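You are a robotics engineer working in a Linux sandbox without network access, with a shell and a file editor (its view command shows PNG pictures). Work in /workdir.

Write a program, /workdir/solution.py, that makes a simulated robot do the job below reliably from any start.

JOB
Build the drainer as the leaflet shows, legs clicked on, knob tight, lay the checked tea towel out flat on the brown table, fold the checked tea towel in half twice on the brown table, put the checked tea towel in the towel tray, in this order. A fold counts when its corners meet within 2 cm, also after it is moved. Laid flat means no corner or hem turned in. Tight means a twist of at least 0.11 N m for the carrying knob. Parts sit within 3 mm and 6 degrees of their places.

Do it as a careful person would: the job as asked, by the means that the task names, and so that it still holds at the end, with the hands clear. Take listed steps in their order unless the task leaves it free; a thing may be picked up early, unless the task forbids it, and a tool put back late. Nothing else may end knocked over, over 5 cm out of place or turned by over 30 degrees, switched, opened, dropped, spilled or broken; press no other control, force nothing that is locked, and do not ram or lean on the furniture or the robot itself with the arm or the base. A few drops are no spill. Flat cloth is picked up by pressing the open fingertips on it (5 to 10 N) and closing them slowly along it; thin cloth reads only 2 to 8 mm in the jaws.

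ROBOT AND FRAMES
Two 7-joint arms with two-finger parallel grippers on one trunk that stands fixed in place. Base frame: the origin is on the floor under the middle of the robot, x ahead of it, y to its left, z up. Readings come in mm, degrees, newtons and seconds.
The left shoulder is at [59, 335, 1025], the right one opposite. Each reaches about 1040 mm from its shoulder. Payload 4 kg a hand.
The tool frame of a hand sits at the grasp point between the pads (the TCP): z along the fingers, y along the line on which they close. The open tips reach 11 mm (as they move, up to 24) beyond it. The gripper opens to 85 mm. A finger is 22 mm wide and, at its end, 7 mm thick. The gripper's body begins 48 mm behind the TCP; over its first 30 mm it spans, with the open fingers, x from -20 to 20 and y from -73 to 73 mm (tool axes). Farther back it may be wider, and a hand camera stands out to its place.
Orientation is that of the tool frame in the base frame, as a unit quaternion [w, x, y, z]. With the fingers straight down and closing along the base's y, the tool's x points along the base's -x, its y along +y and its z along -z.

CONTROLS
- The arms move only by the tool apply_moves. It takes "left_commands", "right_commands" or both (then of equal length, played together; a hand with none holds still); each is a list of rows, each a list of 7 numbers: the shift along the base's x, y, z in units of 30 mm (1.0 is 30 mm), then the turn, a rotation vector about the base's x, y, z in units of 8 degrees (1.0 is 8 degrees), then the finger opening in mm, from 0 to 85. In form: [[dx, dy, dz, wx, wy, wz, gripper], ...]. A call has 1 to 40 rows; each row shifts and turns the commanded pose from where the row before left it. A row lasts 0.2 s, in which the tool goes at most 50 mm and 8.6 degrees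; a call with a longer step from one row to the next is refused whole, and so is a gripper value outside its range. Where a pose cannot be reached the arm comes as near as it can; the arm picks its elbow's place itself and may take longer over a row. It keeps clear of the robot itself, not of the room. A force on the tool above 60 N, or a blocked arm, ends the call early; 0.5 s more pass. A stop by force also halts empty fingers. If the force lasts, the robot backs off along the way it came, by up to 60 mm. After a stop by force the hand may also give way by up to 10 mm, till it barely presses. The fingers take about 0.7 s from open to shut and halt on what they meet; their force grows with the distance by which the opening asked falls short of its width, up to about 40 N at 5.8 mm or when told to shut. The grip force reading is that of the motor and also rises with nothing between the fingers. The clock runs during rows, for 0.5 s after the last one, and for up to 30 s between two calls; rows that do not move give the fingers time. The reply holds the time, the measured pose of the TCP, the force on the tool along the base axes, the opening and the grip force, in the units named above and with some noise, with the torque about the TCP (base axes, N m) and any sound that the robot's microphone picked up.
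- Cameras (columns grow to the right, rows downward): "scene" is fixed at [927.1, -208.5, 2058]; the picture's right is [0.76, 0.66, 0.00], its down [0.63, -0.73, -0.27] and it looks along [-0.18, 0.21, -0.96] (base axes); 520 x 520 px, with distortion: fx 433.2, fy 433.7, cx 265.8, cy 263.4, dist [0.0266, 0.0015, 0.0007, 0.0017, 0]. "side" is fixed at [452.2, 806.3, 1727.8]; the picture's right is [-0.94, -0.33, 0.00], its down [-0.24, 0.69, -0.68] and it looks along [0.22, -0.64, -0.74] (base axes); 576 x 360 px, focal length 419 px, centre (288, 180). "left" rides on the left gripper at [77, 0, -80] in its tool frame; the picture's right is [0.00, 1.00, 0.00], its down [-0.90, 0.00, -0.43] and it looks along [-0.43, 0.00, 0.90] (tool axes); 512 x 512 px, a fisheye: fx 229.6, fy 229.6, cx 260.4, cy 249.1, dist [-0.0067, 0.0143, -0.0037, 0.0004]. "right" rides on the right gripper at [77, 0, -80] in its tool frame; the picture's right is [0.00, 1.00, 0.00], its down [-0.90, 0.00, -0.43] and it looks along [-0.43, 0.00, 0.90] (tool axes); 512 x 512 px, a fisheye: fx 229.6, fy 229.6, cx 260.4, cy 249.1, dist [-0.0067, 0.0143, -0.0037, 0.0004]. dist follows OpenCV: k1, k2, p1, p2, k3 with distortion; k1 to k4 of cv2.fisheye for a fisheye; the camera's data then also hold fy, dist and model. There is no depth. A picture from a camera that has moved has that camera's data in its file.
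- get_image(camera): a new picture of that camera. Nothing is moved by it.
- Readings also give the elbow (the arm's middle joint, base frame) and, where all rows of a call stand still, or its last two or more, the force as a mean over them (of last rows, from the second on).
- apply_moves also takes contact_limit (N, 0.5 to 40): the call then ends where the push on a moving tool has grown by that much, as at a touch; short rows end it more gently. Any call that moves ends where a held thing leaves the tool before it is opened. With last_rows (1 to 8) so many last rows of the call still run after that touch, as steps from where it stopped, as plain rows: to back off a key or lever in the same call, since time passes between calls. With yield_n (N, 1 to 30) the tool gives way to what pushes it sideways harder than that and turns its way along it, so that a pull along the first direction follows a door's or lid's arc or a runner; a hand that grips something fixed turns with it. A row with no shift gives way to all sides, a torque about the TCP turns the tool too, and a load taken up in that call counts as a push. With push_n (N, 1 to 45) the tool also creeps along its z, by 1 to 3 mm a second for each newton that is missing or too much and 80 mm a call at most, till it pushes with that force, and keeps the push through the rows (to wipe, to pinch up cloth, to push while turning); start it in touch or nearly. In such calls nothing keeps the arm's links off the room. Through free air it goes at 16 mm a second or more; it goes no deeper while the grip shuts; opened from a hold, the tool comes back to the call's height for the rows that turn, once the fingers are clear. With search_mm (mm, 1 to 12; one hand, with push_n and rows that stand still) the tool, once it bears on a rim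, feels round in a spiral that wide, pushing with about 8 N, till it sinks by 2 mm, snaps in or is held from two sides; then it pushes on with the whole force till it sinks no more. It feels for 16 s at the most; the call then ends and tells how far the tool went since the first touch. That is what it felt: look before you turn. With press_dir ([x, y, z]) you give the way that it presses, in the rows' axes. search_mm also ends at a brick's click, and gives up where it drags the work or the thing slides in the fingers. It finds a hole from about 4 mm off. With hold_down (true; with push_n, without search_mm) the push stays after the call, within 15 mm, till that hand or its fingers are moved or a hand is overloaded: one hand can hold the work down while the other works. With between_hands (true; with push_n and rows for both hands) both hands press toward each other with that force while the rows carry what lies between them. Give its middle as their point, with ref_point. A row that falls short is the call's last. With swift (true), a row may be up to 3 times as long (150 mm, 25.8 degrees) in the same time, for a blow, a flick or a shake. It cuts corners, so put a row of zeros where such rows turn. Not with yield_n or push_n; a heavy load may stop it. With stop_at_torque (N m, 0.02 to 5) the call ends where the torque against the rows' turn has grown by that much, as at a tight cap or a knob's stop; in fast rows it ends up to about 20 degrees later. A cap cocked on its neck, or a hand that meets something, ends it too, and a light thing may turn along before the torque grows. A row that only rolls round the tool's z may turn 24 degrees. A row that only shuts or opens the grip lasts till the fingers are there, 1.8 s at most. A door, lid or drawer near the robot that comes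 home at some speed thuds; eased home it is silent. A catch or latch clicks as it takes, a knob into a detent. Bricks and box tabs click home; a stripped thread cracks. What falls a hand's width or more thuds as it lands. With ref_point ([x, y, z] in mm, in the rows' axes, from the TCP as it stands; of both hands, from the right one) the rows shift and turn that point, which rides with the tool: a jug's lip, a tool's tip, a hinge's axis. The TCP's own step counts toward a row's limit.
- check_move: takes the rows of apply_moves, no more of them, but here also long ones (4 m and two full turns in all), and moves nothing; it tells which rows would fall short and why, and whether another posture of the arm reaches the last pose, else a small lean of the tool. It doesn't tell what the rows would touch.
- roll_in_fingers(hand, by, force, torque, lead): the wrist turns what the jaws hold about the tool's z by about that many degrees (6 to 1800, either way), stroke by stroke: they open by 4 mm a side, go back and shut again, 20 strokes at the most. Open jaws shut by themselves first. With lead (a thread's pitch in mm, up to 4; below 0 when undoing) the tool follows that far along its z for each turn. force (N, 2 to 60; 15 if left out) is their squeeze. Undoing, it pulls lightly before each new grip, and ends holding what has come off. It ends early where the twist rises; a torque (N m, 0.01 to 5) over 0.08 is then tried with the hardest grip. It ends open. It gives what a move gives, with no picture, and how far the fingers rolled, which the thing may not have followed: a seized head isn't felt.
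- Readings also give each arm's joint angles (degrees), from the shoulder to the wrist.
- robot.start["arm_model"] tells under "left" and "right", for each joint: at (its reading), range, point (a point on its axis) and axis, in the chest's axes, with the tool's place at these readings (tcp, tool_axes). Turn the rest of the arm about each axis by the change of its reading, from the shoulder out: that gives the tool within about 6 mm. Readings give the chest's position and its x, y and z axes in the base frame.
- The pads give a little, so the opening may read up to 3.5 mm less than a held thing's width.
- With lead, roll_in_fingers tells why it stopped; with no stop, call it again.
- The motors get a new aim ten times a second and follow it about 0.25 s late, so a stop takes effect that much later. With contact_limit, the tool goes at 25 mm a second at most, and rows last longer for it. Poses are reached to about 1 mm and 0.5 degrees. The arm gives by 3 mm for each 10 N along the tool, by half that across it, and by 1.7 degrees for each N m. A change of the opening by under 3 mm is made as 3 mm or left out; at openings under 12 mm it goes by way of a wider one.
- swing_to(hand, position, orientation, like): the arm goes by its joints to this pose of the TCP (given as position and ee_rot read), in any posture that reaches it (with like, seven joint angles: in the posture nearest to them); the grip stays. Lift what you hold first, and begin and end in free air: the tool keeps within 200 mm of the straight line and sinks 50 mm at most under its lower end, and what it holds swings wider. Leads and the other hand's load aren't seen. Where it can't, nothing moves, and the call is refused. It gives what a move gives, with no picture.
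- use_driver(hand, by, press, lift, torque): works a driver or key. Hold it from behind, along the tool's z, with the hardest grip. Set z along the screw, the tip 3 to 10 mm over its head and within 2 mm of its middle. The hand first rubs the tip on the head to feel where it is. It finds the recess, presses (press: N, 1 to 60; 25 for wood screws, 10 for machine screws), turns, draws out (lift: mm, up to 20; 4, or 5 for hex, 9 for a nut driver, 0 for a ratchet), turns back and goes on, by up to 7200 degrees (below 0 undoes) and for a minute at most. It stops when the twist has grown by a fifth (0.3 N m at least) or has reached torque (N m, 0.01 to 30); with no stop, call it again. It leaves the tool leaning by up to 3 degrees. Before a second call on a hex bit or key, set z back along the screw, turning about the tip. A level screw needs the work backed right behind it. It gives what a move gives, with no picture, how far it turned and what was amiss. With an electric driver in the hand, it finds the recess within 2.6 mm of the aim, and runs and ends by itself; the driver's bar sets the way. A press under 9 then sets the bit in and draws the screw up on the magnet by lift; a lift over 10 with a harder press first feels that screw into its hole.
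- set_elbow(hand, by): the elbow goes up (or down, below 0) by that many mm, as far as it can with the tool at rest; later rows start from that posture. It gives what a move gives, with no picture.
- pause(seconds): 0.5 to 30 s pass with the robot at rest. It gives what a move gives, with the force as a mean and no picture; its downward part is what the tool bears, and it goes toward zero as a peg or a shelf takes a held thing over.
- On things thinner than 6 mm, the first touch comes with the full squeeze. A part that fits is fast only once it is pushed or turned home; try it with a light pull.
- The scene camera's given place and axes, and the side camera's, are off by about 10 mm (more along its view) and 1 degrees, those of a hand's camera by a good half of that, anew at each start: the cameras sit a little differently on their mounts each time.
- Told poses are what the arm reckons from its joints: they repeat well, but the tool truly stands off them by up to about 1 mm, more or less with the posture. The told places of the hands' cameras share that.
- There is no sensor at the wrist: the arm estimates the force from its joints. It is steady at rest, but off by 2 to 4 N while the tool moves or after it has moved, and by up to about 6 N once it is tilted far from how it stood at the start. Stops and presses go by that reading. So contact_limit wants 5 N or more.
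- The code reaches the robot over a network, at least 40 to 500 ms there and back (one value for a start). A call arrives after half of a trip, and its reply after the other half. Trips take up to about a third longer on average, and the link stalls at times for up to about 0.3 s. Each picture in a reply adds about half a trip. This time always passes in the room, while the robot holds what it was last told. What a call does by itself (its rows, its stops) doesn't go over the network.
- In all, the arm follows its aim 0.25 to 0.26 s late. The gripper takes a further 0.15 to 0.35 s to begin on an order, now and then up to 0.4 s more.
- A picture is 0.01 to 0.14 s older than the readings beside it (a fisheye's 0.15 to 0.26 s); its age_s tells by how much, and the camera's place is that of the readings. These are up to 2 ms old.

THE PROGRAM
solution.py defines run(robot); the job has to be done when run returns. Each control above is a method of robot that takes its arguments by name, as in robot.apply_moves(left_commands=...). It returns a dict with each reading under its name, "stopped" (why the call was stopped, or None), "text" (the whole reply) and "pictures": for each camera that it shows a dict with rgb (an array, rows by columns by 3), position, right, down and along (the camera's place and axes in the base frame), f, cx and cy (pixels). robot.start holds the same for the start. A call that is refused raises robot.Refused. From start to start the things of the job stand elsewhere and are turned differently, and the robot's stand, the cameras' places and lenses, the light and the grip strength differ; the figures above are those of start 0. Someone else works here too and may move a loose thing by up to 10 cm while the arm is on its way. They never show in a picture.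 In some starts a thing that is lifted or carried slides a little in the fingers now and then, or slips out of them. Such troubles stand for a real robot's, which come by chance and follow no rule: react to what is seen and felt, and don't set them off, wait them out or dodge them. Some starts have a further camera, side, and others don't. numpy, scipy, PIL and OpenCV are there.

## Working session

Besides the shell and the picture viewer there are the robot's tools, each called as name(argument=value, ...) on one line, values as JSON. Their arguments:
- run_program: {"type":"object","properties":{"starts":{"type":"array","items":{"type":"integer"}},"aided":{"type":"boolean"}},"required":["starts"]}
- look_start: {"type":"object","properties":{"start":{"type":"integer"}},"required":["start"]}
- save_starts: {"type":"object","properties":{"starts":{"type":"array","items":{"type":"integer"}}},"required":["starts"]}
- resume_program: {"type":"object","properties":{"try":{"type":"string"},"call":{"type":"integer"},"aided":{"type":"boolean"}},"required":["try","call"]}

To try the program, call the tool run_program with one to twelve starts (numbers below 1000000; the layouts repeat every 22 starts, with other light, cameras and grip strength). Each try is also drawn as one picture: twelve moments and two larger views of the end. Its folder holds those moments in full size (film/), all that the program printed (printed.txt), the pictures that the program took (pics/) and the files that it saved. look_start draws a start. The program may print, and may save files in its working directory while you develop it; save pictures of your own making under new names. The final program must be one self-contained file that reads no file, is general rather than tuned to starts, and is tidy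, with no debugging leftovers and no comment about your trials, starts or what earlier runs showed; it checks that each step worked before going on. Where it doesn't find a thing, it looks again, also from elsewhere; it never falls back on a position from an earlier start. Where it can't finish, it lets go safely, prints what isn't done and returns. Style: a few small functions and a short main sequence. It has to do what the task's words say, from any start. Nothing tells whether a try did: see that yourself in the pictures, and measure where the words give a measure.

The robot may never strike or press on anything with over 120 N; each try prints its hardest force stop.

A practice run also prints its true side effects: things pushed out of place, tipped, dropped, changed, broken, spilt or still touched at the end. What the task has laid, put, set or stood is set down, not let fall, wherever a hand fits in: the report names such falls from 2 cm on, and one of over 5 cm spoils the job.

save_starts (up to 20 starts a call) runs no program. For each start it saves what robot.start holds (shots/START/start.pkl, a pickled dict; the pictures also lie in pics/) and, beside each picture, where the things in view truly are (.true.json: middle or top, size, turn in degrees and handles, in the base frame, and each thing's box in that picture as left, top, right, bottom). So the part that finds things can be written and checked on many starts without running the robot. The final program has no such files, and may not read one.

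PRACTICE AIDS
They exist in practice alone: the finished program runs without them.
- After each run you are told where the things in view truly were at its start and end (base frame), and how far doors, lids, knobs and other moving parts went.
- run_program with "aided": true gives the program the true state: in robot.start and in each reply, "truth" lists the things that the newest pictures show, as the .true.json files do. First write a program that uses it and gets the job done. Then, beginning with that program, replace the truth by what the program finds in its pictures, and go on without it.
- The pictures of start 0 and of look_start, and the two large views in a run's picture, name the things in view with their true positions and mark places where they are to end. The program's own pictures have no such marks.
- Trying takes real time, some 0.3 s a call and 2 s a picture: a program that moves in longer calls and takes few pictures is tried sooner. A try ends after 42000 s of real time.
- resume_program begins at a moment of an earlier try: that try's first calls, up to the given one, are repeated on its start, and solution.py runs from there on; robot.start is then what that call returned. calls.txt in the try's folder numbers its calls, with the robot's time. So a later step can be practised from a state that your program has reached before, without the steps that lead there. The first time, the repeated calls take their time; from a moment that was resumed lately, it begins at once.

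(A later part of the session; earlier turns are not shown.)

```bash
cd /workdir && ls && wc -l src/* dev/* && cat src/a_head.py src/b_motion.py
```

```text
__pycache__
cl.sh
dev
lg.sh
mk.sh
pics
runs
scratch
shots
solution.py
src
start0
t.py
tmp_m.py
v
    26 src/a_head.py
   138 src/b_motion.py
    53 src/c_camera.py
   177 src/d_sight.py
   351 src/e_parts.py
   379 src/f_cloth.py
    45 dev/base0.py
    53 dev/cam.py
    32 dev/clear.py
    73 dev/cloth0.py
    26 dev/ctrace.py
    55 dev/dbg.py
   105 dev/exp1.py
   156 dev/exp2.py
   141 dev/exp3.py
     8 dev/exp4.py
    14 dev/exp5.py
    15 dev/exp6.py
    15 dev/exp7.py
    29 dev/fake.py
    11 dev/mont.py
    55 dev/trace.py
  1957 total
from collections import namedtuple

import cv2
import numpy as np
from scipy import ndimage, optimize
from scipy.spatial.transform import Rotation

HANDS = ("left", "right")
SIDE = {"left": 1, "right": -1}
SHOULDER = {hand: np.array([59.0, 335.0 * SIDE[hand], 1025.0]) for hand in HANDS}
FINGERS_DOWN = Rotation.from_quat([0, 1, 0, 0])
DOWN = [0, 0, -1]
TIP = 24.0            # from the TCP to the shut fingertips
HAND_LENGTH = 333.5   # from the wrist to the shut fingertips
REACH = 710.0         # from the shoulder to the wrist
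TABLE = 740.0
OVER_CUPS = TABLE + 110
OVER_KNOB = TABLE + 175


class Unfinished(Exception):
    """A step cannot be done."""


class Lost(Exception):
    """A part is not where it should be: it has left the fingers, or none is standing."""


# ---------------------------------------------------------------- motion
# A pose holds the place of the shut fingertips, the hand's yaw, and its lean:
# a level vector that points where the fingers point, as long as the angle.

def unit(degrees):
    return np.array([np.cos(np.radians(degrees)), np.sin(np.radians(degrees))])


def bearing(v):
    return np.degrees(np.arctan2(v[1], v[0]))


def wrap(degrees, period=360.0):
    return (degrees + period / 2) % period - period / 2


def leaning(lean):
    return Rotation.from_rotvec([lean[1], -lean[0], 0], degrees=True)


def turn_of(pose):
    return leaning(pose[4:6]) * Rotation.from_euler("z", pose[3], degrees=True) * FINGERS_DOWN


def tip_loss(width):
    """How much shorter the fingers are at this opening."""
    return np.interp(width, [16, 34, 52, 85], [0, 1, 3.7, 13])


def shifted(pose, x=0.0, y=0.0, z=0.0):
    return pose + np.array([x, y, z, 0, 0, 0])


def raised(pose, z):
    return shifted(pose, z=max(0.0, z - pose[2]))


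def reach_needed(hand, pose):
    return np.linalg.norm(pose[:3] - turn_of(pose).apply([0, 0, HAND_LENGTH]) - SHOULDER[hand])


def in_reach(hand, pose, towards=None):
    """The pose, leaning on `towards` (or away from the shoulder) as far as it takes to reach it."""
    way = np.r_[0, 0, 0, 0, unit(bearing(pose[:2] - SHOULDER[hand][:2]) if towards is None else towards)]
    while reach_needed(hand, pose) > REACH and np.linalg.norm(pose[4:]) < 80:
        pose = pose + way
    return pose


def pose_of(hand, xy, z, heading=0.0, lean=(0.0, 0.0), towards=None):
    """A pose in reach with the hand's camera on the side of `heading`."""
    return in_reach(hand, np.array([xy[0], xy[1], z, heading + 180 * SIDE[hand], *lean], float), towards)


class Arms:
    """Plays paths of poses on the two arms and keeps the newest readings."""

    def __init__(self, robot):
        self.robot = robot
        self.carried = None   # the width of the part in the left hand
        self.opening = {h: float(np.clip(robot.start[h + "_width"], 0, 85)) for h in HANDS}
        self.aim = {h: np.zeros(6) for h in HANDS}
        self.mount = {h: np.zeros(6) for h in HANDS}
        for hand in HANDS:
            forearm = np.array(robot.start[hand + "_position"][:2]) - robot.start[hand + "_elbow"][:2]
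            self.aim[hand][3] = bearing(forearm) + SIDE[hand] * (180 - robot.start[hand + "_joint angles"][6])
        self.take(robot.start)

    def pose(self, hand):
        w, x, y, z = self.reply[hand + "_ee_rot"]
        turn = Rotation.from_quat([x, y, z, w])
        along = turn.apply([0, 0, 1])
        lean = unit(bearing(along)) * np.degrees(np.arccos(np.clip(-along[2], -1, 1)))
        yaw = bearing((leaning(lean).inv() * turn).apply([-1, 0, 0]))
        yaw = self.aim[hand][3] + wrap(yaw - self.aim[hand][3])
        return np.array([*(self.reply[hand + "_position"] + TIP * along), yaw, *lean])

    def width(self, hand):
        return self.reply[hand + "_width"]

    def heard(self, sound):
        return any(line.startswith("heard") and sound in line for line in self.reply["text"].splitlines())

    def take(self, reply, exact=False):
        """Note a reply. After a plain move the aim is only nudged towards the noisy reading."""
        self.reply = reply
        for hand in HANDS:
            error = self.pose(hand) - self.aim[hand]
            self.aim[hand] += error * (0.3 if exact and np.abs(error).max() < 2.5 else 1.0)

    def row(self, hand, pose, opening):
        before, after = turn_of(self.aim[hand]), turn_of(pose)
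        shift = pose[:3] - self.aim[hand][:3] - after.apply([0, 0, TIP]) + before.apply([0, 0, TIP])
        turn = (after * before.inv()).as_rotvec(degrees=True)
        self.aim[hand], self.opening[hand] = np.array(pose, float), opening
        shift, turn = shift / max(1, np.linalg.norm(shift) / 49), turn / max(1, np.linalg.norm(turn) / 8.5)
        return [*map(float, shift / 30), *map(float, turn / 8), float(opening)]

    def play(self, tracks, **options):
        """Play one pose and opening per row for each hand; False if that was cut short."""
        for first in range(0, len(next(iter(tracks.values()))), 40):
            yaws = {hand: self.aim[hand][3] for hand in tracks}
            commands = {hand + "_commands": [self.row(hand, *step) for step in track[first:first + 40]]
                        for hand, track in tracks.items()}
            reply = self.robot.apply_moves(**commands, **options)
            for hand in tracks if reply["stopped"] else ():
                self.aim[hand][3] = (self.aim[hand][3] + yaws[hand]) / 2
            self.take(reply, exact=not reply["stopped"] and "push_n" not in options)
            if self.carried and abs(self.width("left") - self.carried) > 4:
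                self.carried = None
                raise Lost
            if reply["stopped"] or "out of reach" in reply["text"]:
                return False
        return True

    def move(self, paths, opening=None, step=45.0, turn=8.0, **options):
        """Move each hand in `paths` through its poses, the hands keeping pace with each other."""
        paths = {h: [self.aim[h], *np.atleast_2d(p)] for h, p in paths.items()}
        tracks = {h: [] for h in paths}
        for k in range(1, len(next(iter(paths.values())))):
            spans = [p[k] - p[k - 1] for p in paths.values()]
            rows = max(max(np.linalg.norm(s[:3]) / step, np.linalg.norm(s[3:]) / turn) for s in spans)
            shares = np.linspace(0, 1, max(1, int(np.ceil(rows))) + 1)[1:]
            for (hand, path), span in zip(paths.items(), spans):
                width = self.opening[hand] if opening is None else opening
                tracks[hand] += [(path[k - 1] + s * span, width) for s in shares]
        return self.play(tracks, **options)

    def fingers(self, hands, openings, **options):
        """Stand still while the fingers go through these openings, one per row."""
        return self.play({h: [(self.aim[h].copy(), w) for w in openings] for h in hands}, **options)

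    def picture(self, hand):
        self.robot.pause(seconds=0.5)
        pic = remounted(self.robot.get_image(camera=hand)["pictures"][hand], self.mount[hand])
        return dict(pic, **tints(pic))
```

```bash
cd /workdir && cat src/c_camera.py src/d_sight.py
```

```text
# ---------------------------------------------------------------- cameras

def project(pic, points):
    """Pixels (column, row) of points in the base frame, in a hand's fisheye picture."""
    local = (np.asarray(points, float) - pic["position"]) @ np.array([pic["right"], pic["down"], pic["along"]]).T
    radius = np.linalg.norm(local[..., :2], axis=-1, keepdims=True) + 1e-9
    angle = np.arctan2(radius, local[..., 2:])
    scale = angle * np.polyval([*pic["dist"][::-1], 1], angle ** 2) / radius
    return local[..., :2] * scale * [pic["f"], pic["fy"]] + [pic["cx"], pic["cy"]]


def remounted(pic, mount):
    """The picture with its camera shifted and turned in its own axes."""
    axes = np.array([pic["right"], pic["down"], pic["along"]])
    right, down, along = Rotation.from_rotvec(mount[3:], degrees=True).as_matrix().T @ axes
    return dict(pic, position=pic["position"] + mount[:3] @ axes, right=right, down=down, along=along)


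def read(image, pixels):
    return ndimage.map_coordinates(image, [pixels[..., 1], pixels[..., 0]], order=1, cval=np.nan)


def sample(pic, image, points):
    return read(image, project(pic, points))


def grid(low, high, z, grain):
    x, y = np.meshgrid(np.arange(low[0], high[0], grain), np.arange(low[1], high[1], grain), indexing="ij")
    return np.stack([x, y, np.full(x.shape, float(z))], -1)


def disc(radius):
    return cv2.getStructuringElement(cv2.MORPH_ELLIPSE, (2 * int(radius) + 1,) * 2)


def tints(pic):
    """Images that are about 1 on things of a colour and 0 on the table's wood; nan where the gripper may be."""
    rgb = cv2.GaussianBlur(pic["rgb"].astype(np.float32), (0, 0), 0.5) + 4
    warm, yellow = np.moveaxis(np.log(rgb[..., :2] / rgb[..., 1:]), -1, 0)
    wood = (abs(warm - 0.35) < 0.17) & (abs(yellow - 0.27) < 0.15) & (rgb[..., 0] > 60)
    r, g, b = np.moveaxis(rgb / np.median(rgb[wood], axis=0), -1, 0)
    green = np.clip(np.log(g / r) * 2 - 0.9, 0, 1) * (b < 1.35 * g)
    no_cup = 1 - cv2.dilate(cv2.morphologyEx(green, cv2.MORPH_CLOSE, disc(4)), disc(1))
    images = {"green": green, "light": (b - 1) / 1.5, "blue": np.minimum(1, np.log(b / g) / 0.7), "wood": 1 + np.log(r / b) / 0.6,
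              "yellow": np.clip(np.log(g / b) / 0.35, 0, 1) * np.clip(2 * g - 1, 0, 1),
              "pale": np.clip(np.log(b / r) / 0.35, 0, 1) * np.clip(2 * b - 2, 0, 1) * (1 - green),
              "dark": np.clip(0.6 - 0.92 * r + 0.32 * b + 0.9 * np.log(b / r), 0, 1) * no_cup,
              "red": np.log(r / g) - np.maximum(0, np.log(g / b)), "white": (g - 1) / 1.3 * (r > 1.1)}
    rows, columns = np.indices(r.shape) - np.reshape([pic["cy"], pic["cx"]], (2, 1, 1))
    hidden = (np.hypot(rows, columns) > 1.08 * pic["f"]) | (rows > 0.16 * pic["f"])
    return {name: np.where(hidden, np.nan, image) for name, image in images.items()}


# ---------------------------------------------------------------- outlines
# A thing's place is laid out like a hand's pose. An outline takes the eye's
# position in the thing's frame and gives short directed pieces of its edge.

def stance(place):
    return (leaning(place[4:6]) * Rotation.from_euler("z", place[3], degrees=True)).as_matrix()


def placed(place, points):
    return place[:3] + np.asarray(points, float) @ stance(place).T


def pieces(line):
    return np.stack([line[:-1], line[1:]], 1)


def rectangle(size):
    """The top edges of a slab, but for those whose side face is in view."""
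    def outline(eye):
        found = []
        for k in range(4):
            out, half, length = unit(90 * k), size[k % 2] / 2, size[1 - k % 2] / 2 - 6
            if eye[:2] @ out < half - 3:
                line = out * half + np.outer(np.linspace(-length, length, 21), unit(90 * k + 90))
                found.append(pieces(np.c_[line, np.zeros(21)]))
        return np.concatenate(found)
    return outline


def round_thing(bottom, top, bottom_radius, top_radius):
    def outline(eye):
        away = bearing(-eye)
        overhang = (top_radius - bottom_radius) * (eye[2] - top) / (top - bottom)
        graze = np.degrees(np.arccos(-min(1, (top_radius + overhang) / (np.linalg.norm(eye[:2]) + 1e-9))))
        far = np.c_[top_radius * unit(away + np.linspace(-graze, graze, 15)).T, np.full(15, top)]
        near = np.c_[bottom_radius * unit(away + np.linspace(graze, 360 - graze, 6)).T, np.full(6, bottom)]
        sides = [np.linspace(far[-1], near[0], 7), near, np.linspace(near[-1], far[0], 7)]
        return np.concatenate([pieces(line) for line in [far, *sides[:3 * int(graze < 140)]]])
    return outline


def across(pic, edge):
    """The middle and the outward direction, in the picture, of each piece of an edge."""
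    ends = project(pic, edge)
    along = ends[..., 1, :] - ends[..., 0, :]
    return ends.mean(-2), along[..., ::-1] * [-1, 1] / (np.linalg.norm(along, axis=-1, keepdims=True) + 1e-9)


def find_edge(pic, image, edge, reach):
    """Where `image` falls most steeply within `reach` pixels of each piece; no direction where it doesn't."""
    middle, outward = across(pic, edge)
    steps = np.arange(-reach - 3, reach + 3.1, 0.25)
    profile = read(image, middle[:, None] + steps[:, None] * outward[:, None])
    fall = -ndimage.gaussian_filter1d(np.nan_to_num(profile), 3.2, axis=1, order=1)[:, 12:-12]
    seen = np.isfinite(profile).all(1) & (fall.max(1) > 0.012)
    return middle + steps[12 + fall.argmax(1), None] * outward, outward * seen[:, None]


def sighting(pic, thing, place, reach):
    """The pieces of a thing's outline, where the picture has them and which way they face."""
    edge = thing.outline((pic["position"] - place[:3]) @ stance(place))
    return edge, *find_edge(pic, pic[thing.tint], placed(place, edge), reach)


def misses(pic, place, edge, target, outward, bloom):
    return ((project(pic, placed(place, edge)).mean(1) - target) * outward).sum(1) + bloom * outward.any(1)


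def fit(pic, thing, place, free, reaches):
    """Adjust the `free` numbers of a place to a picture; also gives the share of the outline that agrees."""
    place, change = np.array(place, float), np.eye(6)[free]
    for reach in reaches:
        seen = sighting(pic, thing, place, reach)
        result = optimize.least_squares(
            lambda x: np.r_[misses(pic, place + x[1:] @ change, *seen, x[0]), 1.5 * x[0], 0.03 * x[1:]],
            np.zeros(len(free) + 1), loss="cauchy", f_scale=max(0.7, reach / 4))
        place += result.x[1:] @ change
    agreed = seen[2].any(1) & (np.abs(result.fun[:len(seen[0])]) < 1.2)
    return place, agreed.sum() / max(1, len(agreed))


def fit_mount(pics, thing, place):
    """How a camera sits on its hand, from several pictures of one thing; also its place and the share that agrees."""
    x, change = np.zeros(10), np.eye(6)[[0, 1, 3]]
    for reach in (14, 9, 5, 3, 2):
        seen = [sighting(remounted(pic, x[:6]), thing, place + x[6:9] @ change, reach) for pic in pics]

        def all_misses(x):
            found = [misses(remounted(p, x[:6]), place + x[6:9] @ change, *s, x[9]) for p, s in zip(pics, seen)]
            return np.concatenate([*found, x[:6] * [0.04, 0.04, 0.04, 0.4, 0.4, 0.4], x[9:]])

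        result = optimize.least_squares(all_misses, x, loss="soft_l1", f_scale=reach / 6)
        x = result.x
    agreed = np.concatenate([s[2].any(1) for s in seen]) & (np.abs(result.fun[:-7]) < 1.2)
    return x[:6], place + x[6:9] @ change, agreed.mean()


# ---------------------------------------------------------------- things

Part = namedtuple("Part", "name tint outline radius height grip contrast profile")
Slab = namedtuple("Slab", "name tint outline size top mask solid")
LEG = Part("leg", "dark", round_thing(0, 56, 8, 8), 8, 66, 36, 0.3, ((55, 56), (8, 4)))
KNOB = Part("knob", "dark", round_thing(50, 66, 14, 14), 14, 66, 47, 0.42, ((10, 11, 49, 50), (10.5, 6.5, 6.5, 14)))
RING = Part("ring", "yellow", round_thing(0, 9, 17, 17), 17, 9, 1, 0.45, None)
CUP = Part("cup", "green", round_thing(0, 98, 23.3, 26), 26, 98, 78, 0.45, ((0, 98), (22.8, 26.5)))
BOSS = Part("plate", None, None, 11, 20, 10, None, None)
BASE = Slab("base", "light", rectangle((164, 164)), (164, 164), TABLE + 16, "pale", 0.6)
PLATE = Slab("plate", "light", rectangle((160, 160)), (160, 160), TABLE + 6, "pale", -0.6)
SEATED_PLATE = PLATE._replace(top=TABLE + 78, solid=0)
TRAY = Slab("tray", "blue", rectangle((310, 240)), (310, 240), TABLE + 30, "blue", 0)


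def contrast(pic, part, spot):
    middle, outward = across(pic, spot + part.outline(pic["position"] - spot))
    gap = 1.6 + part.radius / 16
    steps = np.clip(read(pic[part.tint], middle + np.array([-gap, gap])[:, None, None] * outward), 0, 1)
    return np.nansum(steps[0] - steps[1]) / max(np.isfinite(steps).all(0).sum(), 0.8 * len(middle))


def standing(pic):
    """The parts that a picture shows standing on the table, each with its place."""
    found, claimed = [], np.zeros(pic["dark"].shape, np.uint8)
    for part in (CUP, KNOB, LEG, RING):
        spots = grid((505, -300), (885, 575), TABLE, 1.5 + part.radius / 8).reshape(-1, 3)
        spots = spots[np.linalg.norm(spots[:, :2] - pic["position"][:2], axis=1) < 270]
        rim = np.c_[0.8 * part.radius * unit(np.arange(0, 360, 60)).T, np.full(6, 0.9 * part.height)]
        near = ndimage.maximum_filter(np.nan_to_num(pic[part.tint]), 4)
        spots = spots[np.sum(sample(pic, near, spots[:, None] + rim) > 0.45, axis=1) > 4]
        for score, *spot in sorted(((contrast(pic, part, spot), *spot) for spot in spots), reverse=True):
            if score > part.contrast and not sample(pic, claimed, spot + rim.mean(0)[None])[0]:
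                found.append((part, fit(pic, part, [*spot, 0, 0, 0], [0, 1], (3, 2))[0]))
                hull = cv2.convexHull(np.int32(project(pic, spot + np.r_[rim * [1.5, 1.5, 1.1], rim * [1, 1, 0]])))
                cv2.fillConvexPoly(claimed, hull, 1)
    return found


def scan(pic, tint, z, reach, grain, yaws, kernel):
    """The score and the place of the best match, on a level plane, of a kernel made from offsets along and across."""
    offsets = grid((-60, -60), (61, 61), 0, 1)[..., :2] * grain
    points = grid(pic["position"][:2] - reach - 60 * grain, pic["position"][:2] + reach + 60 * grain, z, grain)
    near = (np.linalg.norm(points[..., :2] - pic["position"][:2], axis=-1) < reach) & (points[..., 0] < 880)
    image = np.float32(np.nan_to_num(np.clip(sample(pic, pic[tint], points), 0, 1) - 0.5))
    matches = []
    for yaw in yaws:
        weights = np.float32(kernel(offsets @ unit(yaw), offsets @ unit(yaw + 90)))
        scores = cv2.filter2D(image, -1, weights) * near
        matches.append((scores.max(), *points.reshape(-1, 3)[scores.argmax()], yaw, 0, 0))
    score, *place = max(matches)
    return score, np.array(place)


def averaging(mask):
    return mask / mask.sum()


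def lying(pic, slab):
    """The rough place of a rectangular thing in a picture, or None."""
    def kernel(x, y):
        beyond = np.maximum(abs(x) - slab.size[0] / 2, abs(y) - slab.size[1] / 2)
        holes = np.hypot(abs(x) - 34, abs(y) - 34) < 20
        return averaging(abs(beyond + 9) < 5) - averaging(abs(beyond - 9) < 5) + slab.solid * averaging(holes)

    yaws = np.arange(-45, 45, 2) if slab.size[0] == slab.size[1] else np.arange(-90, 90, 3)
    score, place = scan(pic, slab.mask, slab.top, 260, max(slab.size) / 70, yaws, kernel)
    return place if score - abs(slab.solid) / 2 > 0.58 else None


def fallen(pic, part, reach):
    """The middle of a part on its side and the bearing of its top, or None."""
    def kernel(x, y):
        beyond = np.maximum(abs(x) - part.height / 2, abs(y) - np.interp(x + part.height / 2, *part.profile))
        return averaging(abs(beyond + 3.5) < 3) - averaging(abs(beyond - 4) < 3)

    score, place = scan(pic, part.tint, TABLE + part.radius, reach, 1.2, np.arange(0, 360, 5), kernel)
    return place if score > 0.38 else None
```

```bash
cd /workdir && cat src/e_parts.py
```

```text
# ---------------------------------------------------------------- looking

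def look(arms, hand, xy, z=OVER_KNOB, heading=None):
    """A picture from straight above a spot, taken with the fingertips at height z."""
    heading = bearing(xy - SHOULDER[hand][:2]) if heading is None else heading
    arms.move({hand: pose_of(hand, xy - 77 * unit(heading), z, heading)})
    return arms.picture(hand)


def locate(arms, hand, slab, last=None, z=OVER_KNOB, heading=-30.0):
    """The place of a slab, seen from above it; the search begins where it was `last`."""
    views = [(np.array([x, y * SIDE[hand]], float), z + 70)
             for x, y in ((640, 330), (780, 330), (640, 130), (780, 130), (680, 480), (560, 300), (680, -60))]
    if last is not None:
        views = [(last[:2], z), (last[:2], z + 90), *views]
    for xy, height in views:
        pic = look(arms, hand, xy, height, heading)
        place = lying(pic, slab)
        if place is not None and np.linalg.norm(place[:2] - pic["position"][:2]) > 40:
            pic = look(arms, hand, place[:2], z, heading)
            place = lying(pic, slab)
        if place is not None and np.linalg.norm(place[:2] - pic["position"][:2]) < 70:
            place, share = fit(pic, slab, place, [0, 1, 3], (8, 4, 2))
            if share > 0.4:
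                return place if last is None else np.r_[place[:3], last[3] + wrap(place[3] - last[3], 90), 0, 0]
    raise Unfinished(f"the {slab.name} is not to be found")


def calibrate(arms, hand, slab):
    """Find a slab, and from four sides of it how the hand's camera is mounted."""
    for _ in range(3):
        place = locate(arms, hand, slab, heading=-135.0 * SIDE[hand])
        pics = [look(arms, hand, place[:2] + ahead * unit(heading * SIDE[hand]), TABLE + z, heading * SIDE[hand])
                for heading, ahead, z in ((-135, -55, 130), (-45, 55, 240), (135, -55, 240), (45, -55, 130))]
        mount, place, share = fit_mount(pics, slab, place)
        if share > 0.5:
            arms.mount[hand] += mount
            return place
    raise Unfinished(f"the {hand} camera's views of the {slab.name} disagree")


def beside(drainer, place, margin):
    return np.abs((place[..., :3] - drainer[:3]) @ stance(drainer))[..., :2].max(-1) > 82 + margin


def loose_parts(pic, drainer):
    return [(kind, place) for kind, place in standing(pic) if beside(drainer, place, 2 + kind.radius / 2)]


def obstacles_round(place, seen, drainer):
    """The drainer and the parts seen, but for the one at `place`, as rows of x, y, radius and top."""
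    parts = [(*p[:2], kind.radius, TABLE + kind.height) for kind, p in seen if np.linalg.norm(p[:2] - place[:2]) > 15]
    body = [(*placed(drainer, [x, y, 0])[:2], 30, drainer[2] + 28) for x in (-54, 0, 54) for y in (-54, 0, 54)]
    legs = [(*placed(drainer, peg)[:2], 12, TABLE + 82) for peg in PEGS]
    return np.array(parts + legs + body * bool(beside(drainer, place, 0)))


def find_part(arms, part, drainer):
    """The place of a part that stands on the table, and the obstacles round it."""
    seen = []
    for view in ((620, 170), (620, -40), (730, 70), (550, 70), (620, -200), (780, 260), (640, 480)):
        found = loose_parts(look(arms, "left", np.array(view, float), OVER_KNOB + 20), drainer)
        seen += found
        for rough in sorted((p for kind, p in found if kind is part), key=lambda p: -p[1]):
            close = loose_parts(look(arms, "left", rough[:2]), drainer)
            seen += close
            for place in (p for kind, p in close if kind is part and np.linalg.norm(p - rough) < 15):
                return place, obstacles_round(place, seen, drainer)
    raise Lost


def find_fallen(arms, part, drainer):
    """The place of a part on its side and the obstacles round it, or None; the search begins under the hand."""
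    start = arms.aim["left"][:2].copy()
    for view in sorted([start, *grid((570, -190), (730, 500), 0, 150)[..., :2].reshape(-1, 2)],
                       key=lambda xy: np.linalg.norm(xy - start)):
        place = fallen(look(arms, "left", view, OVER_KNOB + 20), part, 120)
        if place is not None and (drainer[2] < SEATED_PLATE.top or beside(drainer, place, 0)):
            pic = look(arms, "left", place[:2])
            place = fallen(pic, part, 45)
            if place is not None:
                seen = loose_parts(pic, drainer) + loose_parts(look(arms, "left", np.array([620, 110.0])), drainer)
                return place, obstacles_round(place, [s for s in seen if np.linalg.norm(s[1][:2] - place[:2]) > 40], drainer)
    return None


# ---------------------------------------------------------------- handling parts

def opening_for(part):
    return 2 * part.radius + 16


def room(points, obstacles):
    """The least distance of points from upright cylinders."""
    apart = np.linalg.norm(points[:, None, :2] - obstacles[:, :2], axis=2) - obstacles[:, 2]
    return np.maximum(apart, points[:, None, 2] - obstacles[:, 3]).min()


def hand_points(pose, opening):
    sections = ((0, 11, 8), (20, 11, 11), (38, 12, 14), (50, 18, 30), (62, 18, 46), (75, 20, 60), (100, 20, 60))
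    points = [(x, share * min(73, opening / 2 + out), -back) for back, thick, out in sections
              for x in (-thick, thick) for share in (-1, -0.7, 0.7, 1)]
    points += [(x, y, -back) for x, back in ((-42, 104), (45, 102), (70, 92), (97, 100)) for y in (-20, 0, 20)]
    return pose[:3] + turn_of(pose).apply(points)


def best_grasp(part, poses, obstacles, liking):
    """Of the poses in reach, the one that keeps clearest of the obstacles and is liked best."""
    poses = [p for p in poses if reach_needed("left", raised(p, OVER_CUPS + part.grip)) < REACH]
    if not poses:
        raise Unfinished(f"a {part.name} is out of reach")
    return max(poses, key=lambda p: min(12, room(hand_points(p, opening_for(part)), obstacles)) + liking(p))


def grasp_pose(part, place, obstacles):
    """A grasp of a standing part, upright if there is one in reach."""
    def pose(heading, lean):
        slope = np.tan(np.radians(lean))
        ahead = slope * min(part.height - part.grip, 20) / 2 * unit(heading)
        z = TABLE + max(part.grip, 1 + 11 * abs(slope))
        return np.array([*(place[:2] + ahead), z, heading + 180, *(lean * unit(heading))])

    outward = bearing(place[:2] - SHOULDER["left"][:2])
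    poses = [pose(outward + turn, lean) for turn in range(-150, 141, 10) for lean in (0, 8, -8, 15, -15, 22, 30, 40)]
    return best_grasp(part, poses, obstacles, lambda p: -4 * p[4:].any() - 0.1 * np.hypot(*p[4:]) - 0.01 * abs(p[3] - 170))


def grasp(arms, part, give=3.5):
    """Shut the fingers and lift the part; if they do not meet its width, open them and rise."""
    arms.fingers(["left"], [0])
    if abs(arms.width("left") - 2 * part.radius + 0.5) > give:
        release(arms, opening_for(part), OVER_CUPS + 20)
        return False
    arms.carried = arms.width("left")
    rise(arms, OVER_CUPS + part.grip)
    return True


def lower(arms, goal, early):
    """Go over a pose and down to it, feeling for a touch from `early` mm above; gives the height that is left."""
    arms.move({"left": [raised(goal, arms.aim["left"][2]), shifted(goal, z=early)]})
    arms.move({"left": shifted(goal, z=-10)}, step=4, contact_limit=7)
    return arms.aim["left"][2] - goal[2]


def release(arms, opening, z=OVER_KNOB):
    arms.carried = None
    arms.fingers(["left"], [opening])
    rise(arms, z)


def rise(arms, z):
    pose = arms.aim["left"]
    arms.move({"left": [shifted(pose, z=15), raised(shifted(pose, z=15), z)]})


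def set_aside(arms, part, pose, obstacles):
    """Put the held part, at this pose's height and turn, on a free spot that the upright hand reaches."""
    def merit(pose):
        body = np.c_[pose[:2] + part.radius * unit(np.arange(0, 360, 45)).T, np.full(8, TABLE)]
        return min(50, room(np.r_[body, hand_points(pose, opening_for(part))], obstacles)) + pose[1] / 100

    spots = grid((555, 30), (650, 190), pose[2], 12).reshape(-1, 3)
    lower(arms, max((np.r_[spot, pose[3:]] for spot in spots), key=merit), 16)
    release(arms, opening_for(part), OVER_CUPS)


def pick_up(arms, part, drainer):
    """End with a part in the upright left hand, above the others; gives the obstacles round it."""
    for _ in range(6):
        place, obstacles = find_part(arms, part, drainer)
        pose = grasp_pose(part, place, obstacles)
        arms.move({"left": [raised(pose, OVER_CUPS + 20), raised(pose, TABLE + part.height + 30)]}, opening_for(part))
        pic = arms.picture("left")
        now = fit(pic, part, place, [0, 1], (4, 2))[0]
        still_there = np.linalg.norm(now - place) < 5 and contrast(pic, part, now[:3]) > 0.4 * part.contrast
        if not (still_there and arms.move({"left": pose}, step=15)):
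            rise(arms, OVER_CUPS + 20)
        elif grasp(arms, part):
            if not pose[4:].any():
                return obstacles
            set_aside(arms, part, pose, obstacles)
    raise Unfinished(f"a {part.name} could not be picked up")


def stand_up(arms, part, drainer):
    """Stand a fallen part on the table; one that lies the wrong way for that is first laid down afresh."""
    def tilt(pose):
        """The lean in which the part, taken in this pose, is upright; None if the hand cannot lean so."""
        top = turn_of(pose).inv().apply([*unit(place[3]), 0])
        angle = np.degrees(np.arctan2(top[0], -top[2]))
        return angle if 0 < angle < 80 else None

    for _ in range(4):
        found = find_fallen(arms, part, drainer) if part.profile else None
        if found is None:
            return
        place, obstacles = found
        hold = min(part.height - 8, 1.3 * part.grip)
        outward = bearing(place[:2] - SHOULDER["left"][:2])
        poses = [np.r_[place[:2] + (hold - part.height / 2) * unit(place[3]), TABLE + max(3, part.radius - 12) + abs(lean) / 5,
                       outward + 175 + wrap(heading - outward + 5), lean * unit(heading) + side * unit(heading + 90)]
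                 for heading in (place[3], place[3] + 180) if abs(wrap(heading - outward + 5)) < 160
                 for lean in (-25, -15, 0, 15, 30) for side in (0, 12, -12, 24, -24)]
        pose = best_grasp(part, poses, obstacles,
                          lambda p: 5 * bool(tilt(p)) - abs(p[4:] @ unit(place[3] + 90)) / 5 - np.hypot(*p[4:]) / 30)
        arms.move({"left": raised(pose, OVER_CUPS + 20)}, opening_for(part))
        lower(arms, shifted(pose, z=9), 10)
        if not grasp(arms, part, 6):
            continue
        if tilt(pose):
            return set_aside(arms, part, np.r_[0, 0, TABLE + hold - 3, 165, tilt(pose) * unit(-15)], obstacles)
        turn = wrap(-110 - place[3] + pose[3] - 160) + 160 - pose[3]
        set_aside(arms, part, np.r_[pose[:3], pose[3] + turn, np.hypot(*pose[4:]) * unit(bearing(pose[4:]) + turn)], obstacles)


# ---------------------------------------------------------------- the drainer

PEGS = [(68, 68, 0), (68, -68, 0), (-68, 68, 0), (-68, -68, 0)]
HOLES = [(34, 34, -70), (34, -34, -70), (-34, 34, -70), (-34, -34, -70)]


def sink_in(arms, goal, depth, force):
    """Lower the held part into a fit that is `depth` deep, feeling for the way in; True if it got there."""
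    def short():
        return arms.aim["left"][2] - goal[2] > max(1.5, depth / 3.5) and not arms.heard("snap")

    lower(arms, goal, depth + 12)
    if short():
        arms.fingers(["left"], [0] * 4, push_n=8, press_dir=DOWN)
    if short():
        arms.fingers(["left"], [0] * 10, push_n=force, search_mm=4, press_dir=DOWN)
    return not short()


def put_on(arms, part, slab, drainer, seat, depth, force=8):
    """Fetch a part and bring it down on its seat, a point of the slab; ends holding it there."""
    heading, lost = drainer[3] + (wrap(bearing(seat), 180) if part is CUP else -30), False
    for _ in range(5):
        try:
            if lost:
                stand_up(arms, part, drainer)
            obstacles, lost = pick_up(arms, part, drainer), False
            for _ in range(2):
                drainer[:] = locate(arms, "left", slab, drainer, OVER_KNOB + part.grip, heading)
                if sink_in(arms, np.r_[placed(drainer, seat) + [0, 0, part.grip], heading + 180, 0, 0], depth, force):
                    arms.carried = None
                    return
                rise(arms, OVER_KNOB + part.grip)
            set_aside(arms, part, pose_of("left", (0, 0), TABLE + part.grip), obstacles)
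        except Lost:
            lost = True
            release(arms, opening_for(part))
    raise Unfinished(f"a {part.name} is lost" if lost else f"a {part.name} does not go into its place")


def height_at(arms, xy, expected):
    """How far the top of what stands at a spot is above the expected height, by touch."""
    arms.fingers(["left"], [0])
    return lower(arms, np.r_[xy, expected, arms.aim["left"][3], 0, 0], 14)


def click_leg_on(arms, base, peg):
    put_on(arms, LEG, BASE, base, peg, 12, 45)
    if not arms.heard("snap"):
        arms.fingers(["left"], [0] * 10, push_n=45)
    clicked, xy = arms.heard("snap"), arms.aim["left"][:2].copy()
    release(arms, opening_for(LEG), OVER_CUPS)
    if not clicked:
        height_at(arms, xy, base[2] + LEG.height)
        arms.fingers(["left"], [0] * 12, push_n=45)
        clicked = arms.heard("snap")
        rise(arms, OVER_CUPS)
        if not clicked and abs(height_at(arms, xy, base[2] + LEG.height)) > 1.5:
            raise Unfinished("a leg does not click on")
        rise(arms, OVER_CUPS)


def carrying(pose, place, goal):
    """The pose that brings a thing, held at `place` in `pose`, to `goal`."""
    turn = np.r_[0, 0, 0, wrap(goal[3] - place[3], 90), 0, 0]
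    return np.r_[goal[:3] + placed(turn, pose[:3] - place[:3]), pose[3] + turn[3], placed(turn, [*pose[4:], 0])[:2]]


def try_plate(arms, seat):
    """Take the plate by its boss and set it on the legs' pins; if it does not go on, put it back."""
    plate = locate(arms, "left", PLATE, heading=0.0)
    pose = np.r_[plate[:2] + [1, 0], TABLE + BOSS.grip, 180, 18, 0]
    arms.move({"left": [raised(pose, OVER_CUPS + 20), shifted(pose, z=60)]}, 42)
    now, share = fit(arms.picture("left"), PLATE, plate, [0, 1, 3], (4, 2))
    if not (share > 0.3 and np.linalg.norm(now - plate) < 4 and arms.move({"left": pose}, step=15) and grasp(arms, BOSS)):
        return False
    over = shifted(seat, z=45)
    arms.move({"left": carrying(pose, plate, over)})
    for twist in (0, 0.6, -0.6):
        held, share = fit(arms.picture("left"), PLATE, over, [0, 1, 2, 3], (12, 6, 3, 2))
        before = arms.aim["left"].copy()
        if share > 0.25 and sink_in(arms, carrying(before, held, seat + [0, 0, 0, twist, 0, 0]), 10, 10):
            return True
        arms.move({"left": [raised(arms.aim["left"], before[2]), before]})
    lower(arms, pose, 12)
    return False


def put_plate_on(arms, base):
    for _ in range(4):
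        base[:] = locate(arms, "left", BASE, base, heading=base[3] - 30)
        seat = np.r_[base[:2], SEATED_PLATE.top, base[3], 0, 0]
        try:
            seated = try_plate(arms, seat)
        except Lost:
            seated = False
        release(arms, 38)
        if seated:
            return locate(arms, "left", SEATED_PLATE, seat, heading=seat[3] - 30)
    raise Unfinished("the plate does not go on the legs")


def screw_knob_on(arms, plate):
    put_on(arms, KNOB, SEATED_PLATE, plate, (0, 0, 22), 3)
    xy = arms.aim["left"][:2].copy()
    arms.fingers(["left"], [0] * 3, push_n=5)
    for _ in range(6):
        arms.take(arms.robot.roll_in_fingers(hand="left", by=1440, force=20, torque=0.18, lead=1.25))
        arms.opening["left"] = arms.width("left")
        if "torque" in (arms.reply["stopped"] or ""):
            break
    else:
        raise Unfinished("the knob does not get tight")
    rise(arms, OVER_KNOB + 10)
    if abs(height_at(arms, xy, plate[2] + 14 + KNOB.height)) > 2.5:
        raise Unfinished("the knob is not screwed down")
    rise(arms, OVER_KNOB + 10)


def build_drainer(arms):
    """Legs, plate, ring, knob and cups, in the leaflet's order; gives the drainer's place."""
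    arms.move({"right": pose_of("right", (500, -480), 1000, 135)})
    base = calibrate(arms, "left", BASE)
    for peg in PEGS:
        click_leg_on(arms, base, peg)
    plate = put_plate_on(arms, base)
    put_on(arms, RING, SEATED_PLATE, plate, (0, 0, 0), 14)
    release(arms, opening_for(RING) - 6)
    screw_knob_on(arms, plate)
    for hole in HOLES:
        put_on(arms, CUP, SEATED_PLATE, plate, hole, 70)
        release(arms, opening_for(CUP) - 6)
    return plate
```

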